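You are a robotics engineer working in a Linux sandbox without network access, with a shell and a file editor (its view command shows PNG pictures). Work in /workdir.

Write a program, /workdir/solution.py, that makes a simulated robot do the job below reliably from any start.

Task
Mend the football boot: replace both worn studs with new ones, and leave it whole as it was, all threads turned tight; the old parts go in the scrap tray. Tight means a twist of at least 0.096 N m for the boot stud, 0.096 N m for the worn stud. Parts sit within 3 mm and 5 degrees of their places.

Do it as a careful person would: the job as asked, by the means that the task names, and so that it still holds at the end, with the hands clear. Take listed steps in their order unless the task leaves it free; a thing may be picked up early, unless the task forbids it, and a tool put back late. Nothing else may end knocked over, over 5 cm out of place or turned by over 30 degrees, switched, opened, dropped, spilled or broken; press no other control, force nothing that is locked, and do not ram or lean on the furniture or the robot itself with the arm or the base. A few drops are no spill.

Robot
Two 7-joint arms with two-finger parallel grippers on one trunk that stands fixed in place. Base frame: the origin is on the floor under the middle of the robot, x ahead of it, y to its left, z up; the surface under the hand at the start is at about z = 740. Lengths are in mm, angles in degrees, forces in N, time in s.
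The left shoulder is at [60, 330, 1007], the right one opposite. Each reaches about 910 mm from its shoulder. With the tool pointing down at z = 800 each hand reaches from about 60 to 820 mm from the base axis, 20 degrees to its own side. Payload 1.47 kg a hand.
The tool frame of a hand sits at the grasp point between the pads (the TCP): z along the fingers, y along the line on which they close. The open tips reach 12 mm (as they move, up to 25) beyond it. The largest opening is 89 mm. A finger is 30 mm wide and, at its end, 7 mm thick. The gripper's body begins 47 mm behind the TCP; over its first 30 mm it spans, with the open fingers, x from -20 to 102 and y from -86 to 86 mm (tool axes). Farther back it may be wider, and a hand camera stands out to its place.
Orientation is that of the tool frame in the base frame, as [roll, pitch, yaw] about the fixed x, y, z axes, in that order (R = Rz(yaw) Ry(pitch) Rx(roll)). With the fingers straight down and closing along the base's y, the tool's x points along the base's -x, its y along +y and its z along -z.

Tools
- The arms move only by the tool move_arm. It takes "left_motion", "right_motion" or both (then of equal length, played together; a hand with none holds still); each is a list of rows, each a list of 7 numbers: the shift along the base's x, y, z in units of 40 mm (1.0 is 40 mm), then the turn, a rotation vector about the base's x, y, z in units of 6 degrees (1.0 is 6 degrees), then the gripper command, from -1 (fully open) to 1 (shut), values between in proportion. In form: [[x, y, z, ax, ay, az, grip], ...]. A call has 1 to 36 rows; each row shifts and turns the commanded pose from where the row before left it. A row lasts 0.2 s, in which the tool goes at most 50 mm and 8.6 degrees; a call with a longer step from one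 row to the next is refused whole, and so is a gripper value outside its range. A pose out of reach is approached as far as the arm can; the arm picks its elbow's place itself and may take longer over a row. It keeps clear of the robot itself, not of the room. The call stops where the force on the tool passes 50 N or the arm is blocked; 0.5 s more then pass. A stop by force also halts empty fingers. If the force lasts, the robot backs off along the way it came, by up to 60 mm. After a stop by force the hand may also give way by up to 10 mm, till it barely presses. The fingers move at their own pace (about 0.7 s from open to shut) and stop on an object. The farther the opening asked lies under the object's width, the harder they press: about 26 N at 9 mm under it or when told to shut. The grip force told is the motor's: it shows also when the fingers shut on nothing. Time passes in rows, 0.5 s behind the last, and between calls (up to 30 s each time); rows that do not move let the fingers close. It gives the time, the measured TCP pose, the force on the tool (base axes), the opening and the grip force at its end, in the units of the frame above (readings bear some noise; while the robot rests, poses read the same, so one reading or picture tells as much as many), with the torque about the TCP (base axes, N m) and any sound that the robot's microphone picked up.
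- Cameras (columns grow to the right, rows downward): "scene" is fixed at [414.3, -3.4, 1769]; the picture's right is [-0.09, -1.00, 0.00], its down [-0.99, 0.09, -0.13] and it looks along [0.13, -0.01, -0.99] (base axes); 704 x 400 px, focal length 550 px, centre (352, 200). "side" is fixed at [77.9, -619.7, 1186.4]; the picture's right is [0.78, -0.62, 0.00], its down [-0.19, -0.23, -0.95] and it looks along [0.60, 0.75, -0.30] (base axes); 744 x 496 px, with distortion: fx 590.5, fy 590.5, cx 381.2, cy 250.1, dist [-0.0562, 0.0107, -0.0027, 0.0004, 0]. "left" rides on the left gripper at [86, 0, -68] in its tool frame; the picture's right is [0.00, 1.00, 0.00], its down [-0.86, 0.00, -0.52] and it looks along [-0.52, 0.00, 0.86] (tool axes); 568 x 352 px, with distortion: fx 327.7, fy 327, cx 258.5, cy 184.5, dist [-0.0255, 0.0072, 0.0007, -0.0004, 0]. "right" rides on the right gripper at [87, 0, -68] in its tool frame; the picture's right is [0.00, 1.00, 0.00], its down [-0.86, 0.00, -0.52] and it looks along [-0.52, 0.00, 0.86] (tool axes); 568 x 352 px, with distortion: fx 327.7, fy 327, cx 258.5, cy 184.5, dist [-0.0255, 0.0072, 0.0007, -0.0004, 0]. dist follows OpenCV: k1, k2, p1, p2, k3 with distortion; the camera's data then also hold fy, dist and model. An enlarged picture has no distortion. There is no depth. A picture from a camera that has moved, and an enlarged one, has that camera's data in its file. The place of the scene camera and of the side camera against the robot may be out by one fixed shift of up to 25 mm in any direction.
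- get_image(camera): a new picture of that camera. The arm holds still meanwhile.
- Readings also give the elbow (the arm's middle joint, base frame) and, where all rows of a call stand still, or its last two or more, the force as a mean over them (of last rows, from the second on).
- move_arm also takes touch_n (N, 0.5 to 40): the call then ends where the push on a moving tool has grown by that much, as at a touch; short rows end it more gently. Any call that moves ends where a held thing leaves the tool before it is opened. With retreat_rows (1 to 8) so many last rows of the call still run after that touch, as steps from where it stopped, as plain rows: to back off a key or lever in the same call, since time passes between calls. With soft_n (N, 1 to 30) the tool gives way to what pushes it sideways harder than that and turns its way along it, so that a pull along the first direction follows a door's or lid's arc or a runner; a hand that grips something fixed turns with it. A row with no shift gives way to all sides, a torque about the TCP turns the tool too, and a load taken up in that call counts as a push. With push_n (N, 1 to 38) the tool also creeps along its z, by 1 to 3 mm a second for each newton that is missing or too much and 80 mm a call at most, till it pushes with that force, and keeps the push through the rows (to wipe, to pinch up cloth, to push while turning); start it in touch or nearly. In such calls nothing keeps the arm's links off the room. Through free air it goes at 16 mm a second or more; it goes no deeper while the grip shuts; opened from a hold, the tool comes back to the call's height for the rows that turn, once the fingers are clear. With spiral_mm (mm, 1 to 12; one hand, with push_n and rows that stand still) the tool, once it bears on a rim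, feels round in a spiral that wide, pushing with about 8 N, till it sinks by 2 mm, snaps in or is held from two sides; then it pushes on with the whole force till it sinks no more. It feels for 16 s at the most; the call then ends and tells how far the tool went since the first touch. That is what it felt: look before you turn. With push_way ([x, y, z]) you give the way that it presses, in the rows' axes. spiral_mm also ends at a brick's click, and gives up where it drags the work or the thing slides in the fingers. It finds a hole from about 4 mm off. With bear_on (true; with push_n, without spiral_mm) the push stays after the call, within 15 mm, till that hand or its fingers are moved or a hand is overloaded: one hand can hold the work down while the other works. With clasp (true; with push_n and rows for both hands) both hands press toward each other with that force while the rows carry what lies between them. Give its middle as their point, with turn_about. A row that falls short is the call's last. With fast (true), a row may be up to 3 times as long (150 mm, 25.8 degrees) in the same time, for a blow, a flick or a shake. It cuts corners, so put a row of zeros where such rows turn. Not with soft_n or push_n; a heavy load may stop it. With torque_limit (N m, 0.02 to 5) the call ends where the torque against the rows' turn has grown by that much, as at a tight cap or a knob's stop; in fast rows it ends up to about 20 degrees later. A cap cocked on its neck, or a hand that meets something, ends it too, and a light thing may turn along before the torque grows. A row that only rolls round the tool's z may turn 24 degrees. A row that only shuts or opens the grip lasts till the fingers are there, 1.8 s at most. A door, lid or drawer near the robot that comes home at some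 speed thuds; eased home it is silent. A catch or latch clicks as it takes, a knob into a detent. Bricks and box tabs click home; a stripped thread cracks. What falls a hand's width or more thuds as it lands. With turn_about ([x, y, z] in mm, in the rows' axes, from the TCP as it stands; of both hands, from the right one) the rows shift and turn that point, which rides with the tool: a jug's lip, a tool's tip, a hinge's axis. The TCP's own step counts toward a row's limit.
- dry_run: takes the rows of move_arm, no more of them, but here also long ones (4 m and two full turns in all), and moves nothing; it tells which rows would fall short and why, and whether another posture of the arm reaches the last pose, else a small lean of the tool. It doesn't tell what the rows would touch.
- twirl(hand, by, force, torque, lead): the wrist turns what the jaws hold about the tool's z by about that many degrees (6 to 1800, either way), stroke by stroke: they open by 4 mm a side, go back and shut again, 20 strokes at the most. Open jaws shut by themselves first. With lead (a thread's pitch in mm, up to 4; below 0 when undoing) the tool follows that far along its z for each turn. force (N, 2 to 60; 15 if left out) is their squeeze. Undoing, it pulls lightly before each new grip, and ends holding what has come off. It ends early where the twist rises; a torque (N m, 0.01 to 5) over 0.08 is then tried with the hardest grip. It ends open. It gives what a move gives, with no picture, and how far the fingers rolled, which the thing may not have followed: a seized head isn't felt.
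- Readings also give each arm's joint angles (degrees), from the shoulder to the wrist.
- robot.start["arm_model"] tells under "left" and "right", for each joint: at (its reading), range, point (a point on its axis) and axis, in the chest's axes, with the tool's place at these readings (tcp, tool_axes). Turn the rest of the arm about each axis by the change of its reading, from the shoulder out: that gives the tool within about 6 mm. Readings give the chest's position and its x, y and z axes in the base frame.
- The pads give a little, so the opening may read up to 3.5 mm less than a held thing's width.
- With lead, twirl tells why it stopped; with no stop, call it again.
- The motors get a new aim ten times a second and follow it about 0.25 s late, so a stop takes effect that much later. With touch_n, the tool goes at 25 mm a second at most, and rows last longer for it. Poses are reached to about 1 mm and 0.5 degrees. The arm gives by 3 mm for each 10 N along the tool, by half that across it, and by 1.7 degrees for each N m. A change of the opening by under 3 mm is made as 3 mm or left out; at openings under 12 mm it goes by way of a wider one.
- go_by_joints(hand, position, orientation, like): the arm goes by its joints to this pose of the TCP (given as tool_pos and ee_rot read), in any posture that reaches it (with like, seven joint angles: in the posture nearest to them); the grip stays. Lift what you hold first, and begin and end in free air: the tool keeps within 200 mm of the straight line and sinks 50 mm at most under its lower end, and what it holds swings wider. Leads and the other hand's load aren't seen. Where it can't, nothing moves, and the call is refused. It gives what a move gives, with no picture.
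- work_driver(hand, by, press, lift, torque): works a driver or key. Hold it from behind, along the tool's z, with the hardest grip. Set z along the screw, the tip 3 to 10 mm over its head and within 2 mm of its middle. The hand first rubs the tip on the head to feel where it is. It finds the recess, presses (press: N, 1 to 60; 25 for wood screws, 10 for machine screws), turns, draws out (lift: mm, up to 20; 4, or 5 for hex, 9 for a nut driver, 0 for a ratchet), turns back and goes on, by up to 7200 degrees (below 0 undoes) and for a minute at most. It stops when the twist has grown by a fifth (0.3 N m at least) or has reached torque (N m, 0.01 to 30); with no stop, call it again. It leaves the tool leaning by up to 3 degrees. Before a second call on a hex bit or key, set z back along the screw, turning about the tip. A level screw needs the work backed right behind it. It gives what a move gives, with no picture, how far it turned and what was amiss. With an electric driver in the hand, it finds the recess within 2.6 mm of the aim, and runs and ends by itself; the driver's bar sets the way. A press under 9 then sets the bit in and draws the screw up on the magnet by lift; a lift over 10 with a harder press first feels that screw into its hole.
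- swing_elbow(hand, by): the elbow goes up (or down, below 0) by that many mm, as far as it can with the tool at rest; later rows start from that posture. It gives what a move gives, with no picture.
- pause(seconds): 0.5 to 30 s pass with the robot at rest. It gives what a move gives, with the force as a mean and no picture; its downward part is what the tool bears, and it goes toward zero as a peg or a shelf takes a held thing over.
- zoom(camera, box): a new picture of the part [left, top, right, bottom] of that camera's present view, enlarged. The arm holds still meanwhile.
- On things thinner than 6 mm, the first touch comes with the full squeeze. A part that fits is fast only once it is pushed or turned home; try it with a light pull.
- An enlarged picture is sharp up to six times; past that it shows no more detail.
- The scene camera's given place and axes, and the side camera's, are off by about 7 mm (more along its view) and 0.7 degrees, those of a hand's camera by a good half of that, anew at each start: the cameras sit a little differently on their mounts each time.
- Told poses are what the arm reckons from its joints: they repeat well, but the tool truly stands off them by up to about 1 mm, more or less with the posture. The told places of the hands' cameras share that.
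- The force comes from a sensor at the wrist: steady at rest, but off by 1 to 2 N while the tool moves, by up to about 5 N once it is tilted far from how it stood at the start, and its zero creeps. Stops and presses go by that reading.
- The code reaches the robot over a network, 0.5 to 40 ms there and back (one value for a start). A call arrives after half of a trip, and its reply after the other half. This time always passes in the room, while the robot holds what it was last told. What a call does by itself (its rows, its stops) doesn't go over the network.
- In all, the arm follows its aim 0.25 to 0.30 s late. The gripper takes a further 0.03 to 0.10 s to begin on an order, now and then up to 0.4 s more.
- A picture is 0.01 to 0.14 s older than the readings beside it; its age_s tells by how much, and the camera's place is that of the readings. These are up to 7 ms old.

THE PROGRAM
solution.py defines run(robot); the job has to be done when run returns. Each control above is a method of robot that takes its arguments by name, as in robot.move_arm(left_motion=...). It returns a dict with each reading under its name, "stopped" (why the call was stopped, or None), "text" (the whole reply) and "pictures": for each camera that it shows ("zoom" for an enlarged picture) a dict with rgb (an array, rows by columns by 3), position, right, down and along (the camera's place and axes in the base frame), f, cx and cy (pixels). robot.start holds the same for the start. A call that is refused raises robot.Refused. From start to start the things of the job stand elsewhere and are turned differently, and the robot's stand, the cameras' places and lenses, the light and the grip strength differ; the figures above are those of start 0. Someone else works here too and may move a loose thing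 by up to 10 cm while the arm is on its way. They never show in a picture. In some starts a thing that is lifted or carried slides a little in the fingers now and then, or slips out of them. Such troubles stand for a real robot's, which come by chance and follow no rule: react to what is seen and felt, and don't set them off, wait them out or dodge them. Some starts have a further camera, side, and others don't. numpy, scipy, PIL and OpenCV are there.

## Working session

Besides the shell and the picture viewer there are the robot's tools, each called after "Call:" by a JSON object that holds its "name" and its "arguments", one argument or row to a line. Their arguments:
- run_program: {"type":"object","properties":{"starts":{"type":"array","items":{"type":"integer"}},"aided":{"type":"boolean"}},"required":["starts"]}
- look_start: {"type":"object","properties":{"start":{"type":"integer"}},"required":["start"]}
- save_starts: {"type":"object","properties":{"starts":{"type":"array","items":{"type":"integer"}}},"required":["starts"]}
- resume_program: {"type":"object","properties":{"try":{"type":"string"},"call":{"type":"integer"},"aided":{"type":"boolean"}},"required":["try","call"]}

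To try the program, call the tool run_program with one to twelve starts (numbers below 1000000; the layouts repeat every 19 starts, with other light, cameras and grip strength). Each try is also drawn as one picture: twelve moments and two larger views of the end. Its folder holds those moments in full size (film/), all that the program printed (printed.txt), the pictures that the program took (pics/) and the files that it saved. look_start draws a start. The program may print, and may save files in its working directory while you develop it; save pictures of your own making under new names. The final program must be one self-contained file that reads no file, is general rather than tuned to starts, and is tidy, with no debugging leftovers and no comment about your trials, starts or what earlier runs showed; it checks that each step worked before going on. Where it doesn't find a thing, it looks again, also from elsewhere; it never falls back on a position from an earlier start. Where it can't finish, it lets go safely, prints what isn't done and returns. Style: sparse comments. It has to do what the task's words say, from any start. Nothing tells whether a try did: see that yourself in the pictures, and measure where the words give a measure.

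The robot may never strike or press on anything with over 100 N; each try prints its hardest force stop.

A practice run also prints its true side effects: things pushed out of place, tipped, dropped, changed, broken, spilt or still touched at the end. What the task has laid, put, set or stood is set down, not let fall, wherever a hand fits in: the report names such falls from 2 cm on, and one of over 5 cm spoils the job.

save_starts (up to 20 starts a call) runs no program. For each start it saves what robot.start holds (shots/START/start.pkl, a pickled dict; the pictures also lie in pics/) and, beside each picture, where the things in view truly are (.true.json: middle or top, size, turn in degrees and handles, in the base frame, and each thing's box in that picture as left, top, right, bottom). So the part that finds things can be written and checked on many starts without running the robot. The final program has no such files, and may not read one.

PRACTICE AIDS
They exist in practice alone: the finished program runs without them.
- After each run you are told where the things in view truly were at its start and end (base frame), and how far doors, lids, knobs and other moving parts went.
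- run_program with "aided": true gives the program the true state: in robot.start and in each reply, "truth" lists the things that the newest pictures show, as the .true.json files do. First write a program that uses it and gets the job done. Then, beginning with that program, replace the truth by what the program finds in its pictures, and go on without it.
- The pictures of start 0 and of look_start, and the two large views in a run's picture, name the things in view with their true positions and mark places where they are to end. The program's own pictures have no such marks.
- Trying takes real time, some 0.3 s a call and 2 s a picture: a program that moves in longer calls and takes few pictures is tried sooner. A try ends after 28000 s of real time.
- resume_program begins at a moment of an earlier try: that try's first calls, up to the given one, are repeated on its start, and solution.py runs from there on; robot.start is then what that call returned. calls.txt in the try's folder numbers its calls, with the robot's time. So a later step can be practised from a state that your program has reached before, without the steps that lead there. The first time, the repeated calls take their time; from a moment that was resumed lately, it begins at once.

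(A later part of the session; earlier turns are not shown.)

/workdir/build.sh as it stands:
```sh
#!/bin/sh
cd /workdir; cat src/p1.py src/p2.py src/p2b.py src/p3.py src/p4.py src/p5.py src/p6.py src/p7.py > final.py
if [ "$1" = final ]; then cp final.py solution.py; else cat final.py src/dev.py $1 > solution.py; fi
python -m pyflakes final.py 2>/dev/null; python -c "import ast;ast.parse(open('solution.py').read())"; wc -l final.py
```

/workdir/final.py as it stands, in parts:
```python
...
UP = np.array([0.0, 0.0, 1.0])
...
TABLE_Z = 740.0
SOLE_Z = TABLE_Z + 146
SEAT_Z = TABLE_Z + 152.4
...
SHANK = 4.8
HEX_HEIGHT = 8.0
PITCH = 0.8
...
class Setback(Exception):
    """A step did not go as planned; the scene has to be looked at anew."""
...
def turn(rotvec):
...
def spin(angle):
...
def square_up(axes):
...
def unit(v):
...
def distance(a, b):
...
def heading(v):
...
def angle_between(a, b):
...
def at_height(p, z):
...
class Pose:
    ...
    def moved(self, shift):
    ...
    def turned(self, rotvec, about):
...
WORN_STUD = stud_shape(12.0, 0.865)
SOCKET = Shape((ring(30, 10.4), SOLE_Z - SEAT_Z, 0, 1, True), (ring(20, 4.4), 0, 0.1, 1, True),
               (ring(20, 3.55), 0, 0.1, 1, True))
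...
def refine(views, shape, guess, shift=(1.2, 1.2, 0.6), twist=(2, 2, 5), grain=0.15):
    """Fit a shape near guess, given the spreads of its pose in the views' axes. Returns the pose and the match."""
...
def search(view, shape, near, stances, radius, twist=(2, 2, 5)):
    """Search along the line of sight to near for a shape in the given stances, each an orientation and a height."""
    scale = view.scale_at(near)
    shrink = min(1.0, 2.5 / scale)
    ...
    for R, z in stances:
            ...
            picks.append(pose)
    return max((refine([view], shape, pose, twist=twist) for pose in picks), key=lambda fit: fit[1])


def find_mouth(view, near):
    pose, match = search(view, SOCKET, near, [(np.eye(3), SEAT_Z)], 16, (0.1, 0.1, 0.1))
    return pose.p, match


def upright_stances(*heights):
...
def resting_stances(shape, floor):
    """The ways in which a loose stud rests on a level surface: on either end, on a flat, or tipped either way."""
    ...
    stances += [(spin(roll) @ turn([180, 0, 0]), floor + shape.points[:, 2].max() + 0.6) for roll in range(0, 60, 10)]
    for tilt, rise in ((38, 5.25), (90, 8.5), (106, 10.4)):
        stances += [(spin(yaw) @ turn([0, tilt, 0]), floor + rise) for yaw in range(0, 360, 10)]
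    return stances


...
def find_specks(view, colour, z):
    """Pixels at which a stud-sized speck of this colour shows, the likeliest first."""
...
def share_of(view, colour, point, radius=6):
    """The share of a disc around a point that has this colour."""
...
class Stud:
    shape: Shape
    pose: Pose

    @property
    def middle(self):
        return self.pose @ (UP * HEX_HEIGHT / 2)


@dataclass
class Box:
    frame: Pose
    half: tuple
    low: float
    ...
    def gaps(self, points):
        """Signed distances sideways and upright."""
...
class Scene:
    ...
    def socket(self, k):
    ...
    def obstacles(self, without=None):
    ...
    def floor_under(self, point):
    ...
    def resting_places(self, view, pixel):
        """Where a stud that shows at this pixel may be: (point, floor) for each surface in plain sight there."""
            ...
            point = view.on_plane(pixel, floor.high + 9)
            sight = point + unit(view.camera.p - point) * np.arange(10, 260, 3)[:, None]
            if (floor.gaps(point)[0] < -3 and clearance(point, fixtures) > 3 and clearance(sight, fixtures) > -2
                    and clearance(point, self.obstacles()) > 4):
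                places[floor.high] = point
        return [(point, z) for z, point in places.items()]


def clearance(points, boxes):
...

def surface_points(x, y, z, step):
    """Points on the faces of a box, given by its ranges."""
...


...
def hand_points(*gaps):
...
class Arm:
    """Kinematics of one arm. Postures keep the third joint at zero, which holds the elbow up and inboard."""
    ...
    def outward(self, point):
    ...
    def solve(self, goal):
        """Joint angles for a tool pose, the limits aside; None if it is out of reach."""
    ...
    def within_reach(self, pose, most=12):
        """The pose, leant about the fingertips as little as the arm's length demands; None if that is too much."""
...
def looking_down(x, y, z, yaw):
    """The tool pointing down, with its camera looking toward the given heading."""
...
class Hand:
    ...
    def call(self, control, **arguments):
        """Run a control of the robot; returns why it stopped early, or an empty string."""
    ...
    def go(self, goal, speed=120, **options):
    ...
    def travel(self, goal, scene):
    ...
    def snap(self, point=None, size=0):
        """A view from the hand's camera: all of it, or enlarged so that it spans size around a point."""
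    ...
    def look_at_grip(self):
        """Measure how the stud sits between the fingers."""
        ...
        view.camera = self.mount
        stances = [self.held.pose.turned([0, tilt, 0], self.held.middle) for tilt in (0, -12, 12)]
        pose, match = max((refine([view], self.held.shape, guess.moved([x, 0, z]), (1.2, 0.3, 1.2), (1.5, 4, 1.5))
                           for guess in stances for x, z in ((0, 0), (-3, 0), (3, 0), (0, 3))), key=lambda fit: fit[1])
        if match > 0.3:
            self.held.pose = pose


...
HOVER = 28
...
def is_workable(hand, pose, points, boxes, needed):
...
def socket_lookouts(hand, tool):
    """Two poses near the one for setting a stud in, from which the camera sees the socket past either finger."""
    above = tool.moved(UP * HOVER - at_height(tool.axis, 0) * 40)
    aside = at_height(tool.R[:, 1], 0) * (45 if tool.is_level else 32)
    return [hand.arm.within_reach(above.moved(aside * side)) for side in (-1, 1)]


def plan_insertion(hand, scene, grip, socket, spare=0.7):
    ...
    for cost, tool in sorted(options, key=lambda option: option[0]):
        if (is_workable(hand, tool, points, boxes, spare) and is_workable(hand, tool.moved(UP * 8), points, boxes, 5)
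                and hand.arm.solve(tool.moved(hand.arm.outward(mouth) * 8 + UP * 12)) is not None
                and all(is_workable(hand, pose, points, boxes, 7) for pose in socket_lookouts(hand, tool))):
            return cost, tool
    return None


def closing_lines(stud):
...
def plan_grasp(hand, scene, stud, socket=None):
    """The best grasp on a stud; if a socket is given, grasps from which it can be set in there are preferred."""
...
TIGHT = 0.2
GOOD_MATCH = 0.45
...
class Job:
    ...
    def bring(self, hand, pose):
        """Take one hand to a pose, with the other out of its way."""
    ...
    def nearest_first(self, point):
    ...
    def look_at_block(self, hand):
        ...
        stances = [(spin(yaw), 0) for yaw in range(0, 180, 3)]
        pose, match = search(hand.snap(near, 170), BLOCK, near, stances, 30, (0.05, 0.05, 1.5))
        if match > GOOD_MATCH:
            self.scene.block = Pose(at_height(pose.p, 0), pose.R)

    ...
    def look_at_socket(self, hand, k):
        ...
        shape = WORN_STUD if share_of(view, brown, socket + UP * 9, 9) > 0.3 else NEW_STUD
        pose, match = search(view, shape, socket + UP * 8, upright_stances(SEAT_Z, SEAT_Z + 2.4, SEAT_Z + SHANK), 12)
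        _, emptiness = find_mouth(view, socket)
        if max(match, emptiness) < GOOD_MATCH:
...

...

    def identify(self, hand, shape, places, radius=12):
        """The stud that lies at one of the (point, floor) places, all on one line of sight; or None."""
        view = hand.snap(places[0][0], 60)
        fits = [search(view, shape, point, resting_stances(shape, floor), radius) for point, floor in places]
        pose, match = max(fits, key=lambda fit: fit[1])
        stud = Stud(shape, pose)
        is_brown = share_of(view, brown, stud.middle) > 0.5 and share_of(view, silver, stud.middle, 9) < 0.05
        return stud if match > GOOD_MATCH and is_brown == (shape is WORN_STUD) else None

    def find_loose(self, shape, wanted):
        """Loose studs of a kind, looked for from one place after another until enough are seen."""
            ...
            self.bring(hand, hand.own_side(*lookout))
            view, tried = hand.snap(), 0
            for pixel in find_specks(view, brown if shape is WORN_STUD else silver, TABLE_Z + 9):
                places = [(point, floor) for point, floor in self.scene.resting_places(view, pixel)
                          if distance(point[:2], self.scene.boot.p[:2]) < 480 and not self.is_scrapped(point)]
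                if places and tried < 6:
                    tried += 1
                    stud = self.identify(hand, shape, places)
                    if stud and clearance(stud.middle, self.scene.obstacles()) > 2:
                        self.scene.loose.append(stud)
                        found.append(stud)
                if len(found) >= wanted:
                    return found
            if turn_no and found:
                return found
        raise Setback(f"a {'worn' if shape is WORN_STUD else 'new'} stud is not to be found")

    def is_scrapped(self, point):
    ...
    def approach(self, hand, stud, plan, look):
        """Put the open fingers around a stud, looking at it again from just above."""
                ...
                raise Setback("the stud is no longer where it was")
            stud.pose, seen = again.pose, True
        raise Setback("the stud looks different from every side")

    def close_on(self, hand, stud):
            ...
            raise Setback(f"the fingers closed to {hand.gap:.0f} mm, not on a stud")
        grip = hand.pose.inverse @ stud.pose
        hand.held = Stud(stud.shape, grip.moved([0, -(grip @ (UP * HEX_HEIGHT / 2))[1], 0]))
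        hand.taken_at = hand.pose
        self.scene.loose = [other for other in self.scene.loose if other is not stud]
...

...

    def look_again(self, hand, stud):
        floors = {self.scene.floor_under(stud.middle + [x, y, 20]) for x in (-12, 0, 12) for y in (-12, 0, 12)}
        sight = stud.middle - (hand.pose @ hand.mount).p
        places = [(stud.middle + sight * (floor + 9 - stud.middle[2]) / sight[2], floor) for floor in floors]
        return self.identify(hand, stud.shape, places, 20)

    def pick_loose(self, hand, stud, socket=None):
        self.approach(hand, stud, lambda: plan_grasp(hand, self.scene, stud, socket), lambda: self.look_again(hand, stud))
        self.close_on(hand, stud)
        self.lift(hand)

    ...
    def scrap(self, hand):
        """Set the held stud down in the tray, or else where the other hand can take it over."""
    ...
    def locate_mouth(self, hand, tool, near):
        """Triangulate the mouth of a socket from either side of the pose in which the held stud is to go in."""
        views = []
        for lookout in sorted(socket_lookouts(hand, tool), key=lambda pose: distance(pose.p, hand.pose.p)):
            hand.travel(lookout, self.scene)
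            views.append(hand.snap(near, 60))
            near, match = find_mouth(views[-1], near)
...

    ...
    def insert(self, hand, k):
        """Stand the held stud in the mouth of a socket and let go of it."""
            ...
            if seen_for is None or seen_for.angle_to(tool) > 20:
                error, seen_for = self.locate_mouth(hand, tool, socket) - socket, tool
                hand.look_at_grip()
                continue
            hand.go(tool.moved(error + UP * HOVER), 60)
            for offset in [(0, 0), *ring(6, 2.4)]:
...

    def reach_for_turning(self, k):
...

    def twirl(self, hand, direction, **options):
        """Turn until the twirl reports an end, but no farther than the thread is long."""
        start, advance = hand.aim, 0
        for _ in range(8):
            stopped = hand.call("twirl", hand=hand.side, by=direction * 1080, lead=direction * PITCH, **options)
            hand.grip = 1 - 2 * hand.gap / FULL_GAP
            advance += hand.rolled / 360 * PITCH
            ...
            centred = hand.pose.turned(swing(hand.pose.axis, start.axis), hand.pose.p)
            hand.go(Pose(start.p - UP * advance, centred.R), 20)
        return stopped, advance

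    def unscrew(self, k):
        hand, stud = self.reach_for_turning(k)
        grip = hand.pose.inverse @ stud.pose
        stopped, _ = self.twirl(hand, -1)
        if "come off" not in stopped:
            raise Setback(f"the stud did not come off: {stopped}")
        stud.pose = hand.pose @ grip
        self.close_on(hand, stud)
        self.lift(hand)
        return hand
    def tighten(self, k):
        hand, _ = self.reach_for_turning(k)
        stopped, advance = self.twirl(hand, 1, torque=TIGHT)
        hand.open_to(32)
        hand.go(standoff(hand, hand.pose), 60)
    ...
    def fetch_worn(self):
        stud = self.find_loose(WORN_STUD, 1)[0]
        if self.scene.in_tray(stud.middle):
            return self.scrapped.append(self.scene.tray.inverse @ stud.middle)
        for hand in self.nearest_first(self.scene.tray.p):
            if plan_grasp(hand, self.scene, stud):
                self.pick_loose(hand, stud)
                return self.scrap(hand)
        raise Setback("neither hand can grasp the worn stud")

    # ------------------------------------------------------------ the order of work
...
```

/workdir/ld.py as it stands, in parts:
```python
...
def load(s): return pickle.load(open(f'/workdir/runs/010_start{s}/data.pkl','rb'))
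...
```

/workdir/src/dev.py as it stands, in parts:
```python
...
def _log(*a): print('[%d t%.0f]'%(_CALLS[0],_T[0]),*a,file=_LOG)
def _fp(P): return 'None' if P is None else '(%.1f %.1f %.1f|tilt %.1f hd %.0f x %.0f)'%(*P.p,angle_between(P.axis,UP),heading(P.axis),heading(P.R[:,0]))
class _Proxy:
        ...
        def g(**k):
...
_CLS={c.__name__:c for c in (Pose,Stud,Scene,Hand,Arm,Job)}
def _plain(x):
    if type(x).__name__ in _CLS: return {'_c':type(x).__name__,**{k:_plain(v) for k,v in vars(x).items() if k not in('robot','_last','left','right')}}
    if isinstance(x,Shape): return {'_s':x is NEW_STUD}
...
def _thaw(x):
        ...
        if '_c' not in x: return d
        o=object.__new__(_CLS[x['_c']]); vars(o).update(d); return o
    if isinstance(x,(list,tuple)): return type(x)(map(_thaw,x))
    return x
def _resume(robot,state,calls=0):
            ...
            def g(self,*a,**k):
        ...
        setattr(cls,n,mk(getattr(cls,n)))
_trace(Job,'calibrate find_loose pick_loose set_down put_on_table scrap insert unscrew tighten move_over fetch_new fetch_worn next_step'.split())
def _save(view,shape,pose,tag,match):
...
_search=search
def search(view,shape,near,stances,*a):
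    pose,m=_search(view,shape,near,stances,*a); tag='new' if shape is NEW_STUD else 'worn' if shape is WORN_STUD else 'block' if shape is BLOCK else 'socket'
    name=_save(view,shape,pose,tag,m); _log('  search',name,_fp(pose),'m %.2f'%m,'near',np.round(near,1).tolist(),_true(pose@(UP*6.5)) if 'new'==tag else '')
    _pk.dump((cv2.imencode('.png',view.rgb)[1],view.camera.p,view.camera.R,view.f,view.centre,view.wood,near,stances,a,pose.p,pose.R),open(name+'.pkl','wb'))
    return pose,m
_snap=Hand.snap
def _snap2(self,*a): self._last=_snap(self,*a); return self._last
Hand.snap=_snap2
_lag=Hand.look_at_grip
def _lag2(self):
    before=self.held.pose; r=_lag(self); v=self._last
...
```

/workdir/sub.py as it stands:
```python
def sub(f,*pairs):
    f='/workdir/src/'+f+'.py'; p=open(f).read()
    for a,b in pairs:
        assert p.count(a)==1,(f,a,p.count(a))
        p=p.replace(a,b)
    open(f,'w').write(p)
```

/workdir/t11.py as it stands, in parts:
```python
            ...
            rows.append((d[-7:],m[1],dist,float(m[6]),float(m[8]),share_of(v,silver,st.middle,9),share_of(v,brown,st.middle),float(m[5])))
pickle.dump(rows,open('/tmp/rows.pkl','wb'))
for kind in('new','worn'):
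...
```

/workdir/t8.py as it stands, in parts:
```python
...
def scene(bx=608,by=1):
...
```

```bash
cd /workdir && cat > /tmp/ed.py <<'E'
from sub import sub
sub('p2',
('''    """Search along the line of sight to near for a shape in the given stances, each an orientation and a height."""''',
 '''    """The best fits of a shape along the line of sight to near, given its stances: orientations and heights."""'''),
('''    return max((refine([view], shape, pose, twist=twist) for pose in picks), key=lambda fit: fit[1])
''','''    return sorted((refine([view], shape, pose, twist=twist) for pose in picks), key=lambda fit: -fit[1])
'''),
('''16, (0.1, 0.1, 0.1))
''','''16, (0.1, 0.1, 0.1))[0]
'''),
('''    for tilt, rise in ((38, 5.25), (90, 8.5), (106, 10.4)):
        stances += [(spin(yaw) @ turn([0, tilt, 0]), floor + rise) for yaw in range(0, 360, 10)]
''','''    for tilt, roll, rise in ((38, 0, 5.25), (90, 0, 8.5), (106, 0, 10.4), (112.5, 30, 12.1)):
        stances += [(spin(yaw) @ turn([0, tilt, 0]) @ spin(roll), floor + rise) for yaw in range(0, 360, 10)]
'''))
sub('p4',
('''    pose: Pose

    @property
    def middle(self):
        return self.pose @ (UP * HEX_HEIGHT / 2)
''','''    pose: Pose
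    views: list = field(default_factory=list)

    @property
    def middle(self):
        return self.pose @ (UP * HEX_HEIGHT / 2)

    def fit_in(self, view, radius):
        """The best fit near this place in another view, for the same stance."""
        return search(view, self.shape, self.middle, [(self.pose.R, self.pose.p[2])], radius)[0]
'''),
('''            sight = point + unit(view.camera.p - point) * np.arange(10, 260, 3)[:, None]
            if (floor.gaps(point)[0] < -3 and clearance(point, fixtures) > 3 and clearance(sight, fixtures) > -2
                    and clearance(point, self.obstacles()) > 4):
''','''            if (floor.gaps(point)[0] < -3 and clearance(point, self.obstacles()) > 3
                    and clearance(sight_line(point, view.camera.p), fixtures) > -2):
'''),
('''def surface_points(''','''def sight_line(point, eye):
    return point + unit(eye - point) * np.arange(12, 260, 3)[:, None]


def surface_points('''))
sub('p5',
('''        stances = [self.held.pose.turned([0, tilt, 0], self.held.middle) for tilt in (0, -12, 12)]
        pose, match = max((refine([view], self.held.shape, guess.moved([x, 0, z]), (1.2, 0.3, 1.2), (1.5, 4, 1.5))
                           for guess in stances for x, z in ((0, 0), (-3, 0), (3, 0), (0, 3))), key=lambda fit: fit[1])
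''','''        grip, shifts = self.held.pose, ((0, 0, 0), (-3, 0, 0), (3, 0, 0), (0, 0, 3), (0, 0, 6))
        guesses = [Pose(grip.p, grip.R @ spin(roll)).turned([0, tilt, 0], self.held.middle).moved(shift)
                   for roll, tilt, shift in itertools.product((0, 30), (0, -12, 12), shifts)]
        pose, match = max((refine([view], self.held.shape, guess, (1.2, 0.3, 1.2), (1.5, 4, 1.5)) for guess in guesses),
                          key=lambda fit: fit[1])
'''))
sub('p6',
('''    above = tool.moved(UP * HOVER - at_height(tool.axis, 0) * 40)
    aside = at_height(tool.R[:, 1], 0) * (45 if tool.is_level else 32)
    return [hand.arm.within_reach(above.moved(aside * side)) for side in (-1, 1)]
''','''    tilt = angle_between(tool.axis, -UP)
    above = tool.moved(UP * HOVER - at_height(tool.axis, 0) * np.interp(tilt, (50, 110), (40, 70)))
    aside = at_height(tool.R[:, 1], 0) * np.interp(tilt, (20, 90), (36, 70))
    return [hand.arm.within_reach(above.moved(aside * side)) for side in (-1, 1)]


def side_lookouts(hands, scene, stud):
    """Hands and poses for a view of a loose stud from a new side, those at right angles to the last view first."""
    boxes, last = scene.obstacles(without=stud.middle), heading(stud.middle - stud.views[-1].camera.p)
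    for away, ahead, hand in itertools.product((90, -90, 135, -135, 180, 45, -45), (110, 10, 200), hands):
        pose = looking_down(*(stud.middle - spin(last + away)[:, 0] * ahead)[:2], SOLE_Z + 130, last + away)
        if (pose.p[0] > 330 and -150 < pose.p[1] * hand.sign < 380
                and is_workable(hand, pose, hand_points(30), boxes, 25)
                and clearance(sight_line(stud.middle, (pose @ hand.mount).p), boxes) > 6):
            yield hand, pose
'''),
('''        if (is_workable(hand, tool, points, boxes, spare) and is_workable(hand, tool.moved(UP * 8), points, boxes, 5)
                and hand.arm.solve(tool.moved(hand.arm.outward(mouth) * 8 + UP * 12)) is not None
                and all(is_workable(hand, pose, points, boxes, 7) for pose in socket_lookouts(hand, tool))):
            return cost, tool
''','''        if (is_workable(hand, tool, points, boxes, spare) and is_workable(hand, tool.moved(UP * 8), points, boxes, 5)
                and hand.arm.solve(tool.moved(hand.arm.outward(mouth) * 8 + UP * 12)) is not None):
            a, b = socket_lookouts(hand, tool)
            if (is_workable(hand, a, points, boxes, 7) and is_workable(hand, b, points, boxes, 7)
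                    and clearance(a.moved((b.p - a.p) / 2) @ points, boxes) > 5):
                return cost, tool
'''))
sub('p7',
('''30, (0.05, 0.05, 1.5))
''','''30, (0.05, 0.05, 1.5))[0]
'''),
('''        pose, match = search(view, shape, socket + UP * 8, upright_stances(SEAT_Z, SEAT_Z + 2.4, SEAT_Z + SHANK), 12)
''','''        stances = upright_stances(SEAT_Z, SEAT_Z + SHANK / 2, SEAT_Z + SHANK)
        pose, match = search(view, shape, socket + UP * 8, stances, 12)[0]
'''),
('''    def identify(self, hand, shape, places, radius=12):
        """The stud that lies at one of the (point, floor) places, all on one line of sight; or None."""
        view = hand.snap(places[0][0], 60)
        fits = [search(view, shape, point, resting_stances(shape, floor), radius) for point, floor in places]
        pose, match = max(fits, key=lambda fit: fit[1])
        stud = Stud(shape, pose)
        is_brown = share_of(view, brown, stud.middle) > 0.5 and share_of(view, silver, stud.middle, 9) < 0.05
        return stud if match > GOOD_MATCH and is_brown == (shape is WORN_STUD) else None
''','''    def identify(self, hand, shape, places, known=None):
        """The stud at one of the (point, floor) places on a line of sight, or None. Earlier views have their say."""
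        def support(fit):
            return fit[1] + sum(max(Stud(shape, fit[0]).fit_in(other, 6)[1], 0.3) for other in earlier)

        view = hand.snap(places[0][0], 60)
        earlier, radius = (known.views[-2:], 20) if known else ([], 12)
        fits = [known.fit_in(view, radius)] if known else []
        for point, floor in places:
            fits += search(view, shape, point, resting_stances(shape, floor), radius)
        fits = [fit for fit in fits if fit[1] > GOOD_MATCH]
        if not fits:
            return None
        stud = Stud(shape, max(fits, key=support)[0], [*earlier, view])
        is_silver = share_of(view, silver, stud.middle, 9) > 0.05
        is_brown = share_of(view, brown, stud.middle) > 0.5 and not is_silver
        return stud if (is_brown if shape is WORN_STUD else is_silver) else None

    def look_again(self, hand, stud):
        floors = {self.scene.floor_under(stud.middle + [x, y, 20]) for x in (-12, 0, 12) for y in (-12, 0, 12)}
        sight = stud.middle - (hand.pose @ hand.mount).p
        places = [(stud.middle + sight * (floor + 9 - stud.middle[2]) / sight[2], floor) for floor in floors]
        return self.identify(hand, stud.shape, places, stud)

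    def confirm(self, stud):
        """The stud as it proves to lie when seen from another side too; None if it does not show from there."""
        lookouts = list(itertools.islice(side_lookouts(self.nearest_first(stud.middle), self.scene, stud), 5))
        for hand, pose in lookouts[::2]:
            self.bring(hand, pose)
            again = self.look_again(hand, stud)
            if again:
                return again
        return None if lookouts else stud

    def spot(self, hand, shape, wanted):
        """What look like loose studs of a kind from where the hand is, other than those already known."""
        view, studs, tried = hand.snap(), [], 0
        for pixel in find_specks(view, brown if shape is WORN_STUD else silver, TABLE_Z + 9):
            places = [(point, floor) for point, floor in self.scene.resting_places(view, pixel)
                      if distance(point[:2], self.scene.boot.p[:2]) < 480 and not self.is_scrapped(point)]
            if places and tried < 6 and len(studs) < wanted:
                tried += 1
                stud = self.identify(hand, shape, places)
                if stud and all(distance(stud.middle, other.middle) > 12 for other in studs):
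                    studs.append(stud)
        return studs
'''),
('''            view, tried = hand.snap(), 0
            for pixel in find_specks(view, brown if shape is WORN_STUD else silver, TABLE_Z + 9):
                places = [(point, floor) for point, floor in self.scene.resting_places(view, pixel)
                          if distance(point[:2], self.scene.boot.p[:2]) < 480 and not self.is_scrapped(point)]
                if places and tried < 6:
                    tried += 1
                    stud = self.identify(hand, shape, places)
                    if stud and clearance(stud.middle, self.scene.obstacles()) > 2:
                        self.scene.loose.append(stud)
                        found.append(stud)
                if len(found) >= wanted:
                    return found
            if turn_no and found:
                return found
''','''            for stud in map(self.confirm, self.spot(hand, shape, wanted - len(found))):
                if stud and clearance(stud.middle, self.scene.obstacles()) > 2:
                    self.scene.loose.append(stud)
                    found.append(stud)
            if len(found) >= wanted or turn_no and found:
                return found
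'''),
('''    def look_again(self, hand, stud):
        floors = {self.scene.floor_under(stud.middle + [x, y, 20]) for x in (-12, 0, 12) for y in (-12, 0, 12)}
        sight = stud.middle - (hand.pose @ hand.mount).p
        places = [(stud.middle + sight * (floor + 9 - stud.middle[2]) / sight[2], floor) for floor in floors]
        return self.identify(hand, stud.shape, places, 20)

''',''),
('''            stud.pose, seen = again.pose, True
''','''            stud.pose, stud.views, seen = again.pose, again.views, True
'''),
('''        views = []
        for lookout in sorted(socket_lookouts(hand, tool), key=lambda pose: distance(pose.p, hand.pose.p)):
            hand.travel(lookout, self.scene)
            views.append''','''        views, lookouts = [], sorted(socket_lookouts(hand, tool), key=lambda pose: distance(pose.p, hand.pose.p))
        hand.travel(lookouts[0], self.scene)
        for lookout in lookouts:
            hand.go(lookout, 80)
            views.append'''),
('''                error, seen_for = self.locate_mouth(hand, tool, socket) - socket, tool
                hand.look_at_grip()
''','''                error, seen_for = self.locate_mouth(hand, tool, socket) - socket, tool
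                hand.go(tool.moved(error + UP * HOVER), 60)
                hand.look_at_grip()
'''),
('''    def twirl(self, hand, direction, **options):
        """Turn until the twirl reports an end, but no farther than the thread is long."""
        start, advance = hand.aim, 0
        for _ in range(8):
            stopped = hand.call("twirl", hand=hand.side, by=direction * 1080, lead=direction * PITCH, **options)
''','''    def twirl(self, hand, stud, direction, **options):
        """Turn until the twirl reports an end, but no farther than the thread is long. The fingers stay low."""
        start, advance = hand.aim, 0
        for _ in range(8):
            grip = hand.pose.inverse @ stud.pose
            stopped = hand.call("twirl", hand=hand.side, by=direction * 1080, lead=direction * PITCH, **options)
            stud.pose = hand.pose @ grip
'''),
('''start.p - UP * advance, centred.R''','''start.p - UP * max(advance, 0), centred.R'''),
('''        grip = hand.pose.inverse @ stud.pose
        stopped, _ = self.twirl(hand, -1)
''','''        stopped, _ = self.twirl(hand, stud, -1)
'''),
('''        stud.pose = hand.pose @ grip
        self.close_on(hand, stud)
''','''        self.close_on(hand, stud)
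'''),
('''        hand, _ = self.reach_for_turning(k)
        stopped, advance = self.twirl(hand, 1, torque=TIGHT)
''','''        hand, stud = self.reach_for_turning(k)
        stopped, advance = self.twirl(hand, stud, 1, torque=TIGHT)
'''),
('''        stud = self.find_loose(WORN_STUD, 1)[0]
        if self.scene.in_tray(stud.middle):
            return self.scrapped.append(self.scene.tray.inverse @ stud.middle)
        for hand in self.nearest_first(self.scene.tray.p):
            if plan_grasp(hand, self.scene, stud):
                self.pick_loose(hand, stud)
                return self.scrap(hand)
        raise Setback("neither hand can grasp the worn stud")
''','''        """Pick up a worn stud that got away and set it down in the tray."""
        stud = self.find_loose(WORN_STUD, 1)[0]
        in_tray = self.scene.in_tray(stud.middle)
        hands = [hand for hand in self.nearest_first(self.scene.tray.p) if plan_grasp(hand, self.scene, stud)]
        misses = sum(distance(tool.p, stud.middle) < 40 for tool in self.scene.failed_grasps)
        if hands and not (in_tray and misses > 1):
            self.pick_loose(hands[0], stud)
            self.scrap(hands[0])
        elif in_tray:
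            self.scrapped.append(self.scene.tray.inverse @ stud.middle)
        else:
            raise Setback("neither hand can grasp the worn stud")
'''))
sub('dev',
("if k not in('robot','_last','left','right')}}","if k not in('robot','_last','left','right','views')}}"),
("o=object.__new__(_CLS[x['_c']]); vars(o).update(d); return o","o=object.__new__(_CLS[x['_c']]); vars(o).update(d)\n        if x['_c']=='Stud': o.views=[]\n        return o"),
("""    pose,m=_search(view,shape,near,stances,*a); tag=""","""    fits=_search(view,shape,near,stances,*a); pose,m=fits[0]
    if len(stances)==1 and shape is not SOCKET: return fits
    tag="""),
("""open(name+'.pkl','wb'))
    return pose,m
""","""open(name+'.pkl','wb'))
    return fits
_idf=Job.identify
def _idf2(self,hand,shape,places,known=None):
    s=_idf(self,hand,shape,places,known); _log('  IDENT',hand.side[0],'known' if known else 'first',s and _fp(s.pose),s and 'views %s'%[round(s.fit_in(v,6)[1],2) for v in s.views]); return s
Job.identify=_idf2
"""),
("'calibrate find_loose ","'calibrate find_loose confirm "))
E
python - <<'E'
import sys; sys.path.insert(0,'/workdir'); exec(open('/tmp/ed.py').read())
E
./build.sh && awk 'length>120' final.py
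```

```text
1491 final.py
FINGER_OUTLINE = np.array([(14.8, 51.5, 0), (14.8, 51.5, 11.3), (14.8, 44.3, 11.3), (-15, 44.3, 11.3), (-15, 44.45, -10)])
        self.arm = Arm(start["arm_model"][side], Pose(np.array(start["chest position"]), square_up(start["chest axes"])))
        self.approach(hand, stud, lambda: plan_grasp(hand, self.scene, stud, socket), lambda: self.look_again(hand, stud))
```

```bash
cd /workdir && python - <<'E'
from sub import sub
sub('p4',('''        return search(view, self.shape, self.middle, [(self.pose.R, self.pose.p[2])], radius)[0]
''','''        centre = self.pose @ self.shape.points.mean(0)
        return search(view, self.shape, centre, [(self.pose.R, self.pose.p[2])], radius)[0]
'''))
sub('p2b',('''FINGER_OUTLINE = np.array([(14.8, 51.5, 0), (14.8, 51.5, 11.3), (14.8, 44.3, 11.3), (-15, 44.3, 11.3), (-15, 44.45, -10)])''',
'''FINGER_OUTLINE = np.array([(14.8, 51.5, 0), (14.8, 51.5, 11.3), (14.8, 44.3, 11.3), (-15, 44.3, 11.3),
                           (-15, 44.45, -10)])'''))
sub('p5',('''        self.arm = Arm(start["arm_model"][side], Pose(np.array(start["chest position"]), square_up(start["chest axes"])))
''','''        chest = Pose(np.array(start["chest position"]), square_up(start["chest axes"]))
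        self.arm = Arm(start["arm_model"][side], chest)
'''))
sub('p7',('''        self.approach(hand, stud, lambda: plan_grasp(hand, self.scene, stud, socket), lambda: self.look_again(hand, stud))
''','''        self.approach(hand, stud, lambda: plan_grasp(hand, self.scene, stud, socket),
                      lambda: self.look_again(hand, stud))
'''))
import pickle
rows=pickle.load(open('/tmp/rows.pkl','rb'))
print(sorted((round(x[5],2),x[0],x[1],int(x[2])) for x in rows if x[4]>0.55 and x[1].endswith('new'))[:12])
E
./build.sh; nproc; cat > t12.py <<'E'
from t8 import *
import multiprocessing as mp
def case(a):
    bx,by,x,y,tilt,yaw=a; sc=scene(bx,by); st=stud(x,y,tilt,yaw)
    r=[]
    for k in (0,3):
        gs=[plan_grasp(h,sc,st,sc.socket(k)) for h in H]
        r.append(''.join('-' if g is None else 'F' if g.fits else 'o' for g in gs))
    return a,r
if __name__=='__main__':
    cases=[(bx,by,450,-60,tilt,yaw) for bx,by in((608,1),(658,-99),(658,51)) for tilt in (38,90,106) for yaw in range(0,360,45)]
    with mp.Pool(8) as p: res=p.map(case,cases)
    for i in range(0,len(res),8): print(res[i][0][:2],res[i][0][4],' '.join('%s/%s'%tuple(r) for _,r in res[i:i+8]))
E
time OMP_NUM_THREADS=1 OPENBLAS_NUM_THREADS=1 python t12.py
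```

```text
[(0.28, 'start21', 'o028_new', 157), (0.29, 'start30', 'o035_new', 522), (0.34, 'start31', 'o028_new', 151), (0.39, 'start21', 'o027_new', 530), (0.39, 'start30', 'o037_new', 156), (0.42, 'start21', 'o045_new', 530), (0.43, 'start21', 'o026_new', 457), (0.43, 'start31', 'o026_new', 465), (0.47, 'start19', 'o026_new', 514), (0.47, 'start27', 'o037_new', 486), (0.48, 'start27', 'o026_new', 485), (0.48, 'start30', 'o055_new', 146)]
1495 final.py
2
(608, 1) 38 FF/FF FF/FF FF/FF oF/oF FF/FF FF/FF FF/FF FF/FF
(608, 1) 90 FF/oo FF/oo FF/oo oF/oo FF/oo FF/oo FF/oo FF/oo
(608, 1) 106 oo/oo FF/oo FF/oo oF/oo FF/oo FF/oo FF/oo FF/oo
(658, -99) 38 FF/FF FF/FF FF/FF oF/oF FF/FF FF/FF FF/FF FF/FF
(658, -99) 90 FF/oo FF/oo FF/oo oF/oo FF/oo FF/oo FF/oo FF/oo
(658, -99) 106 FF/oo FF/oo FF/oo oF/oo FF/oo FF/oo FF/oo FF/oo
(658, 51) 38 FF/FF FF/FF FF/FF oF/oF FF/FF FF/FF FF/FF FF/FF
(658, 51) 90 FF/oo FF/oo FF/oo oF/oo FF/oo FF/oo FF/oo FF/oo
(658, 51) 106 FF/oo FF/oo FF/oo oF/oo FF/oo FF/oo FF/oo FF/oo
real	4m17.597s
user	8m28.844s
sys	0m0.130s
```

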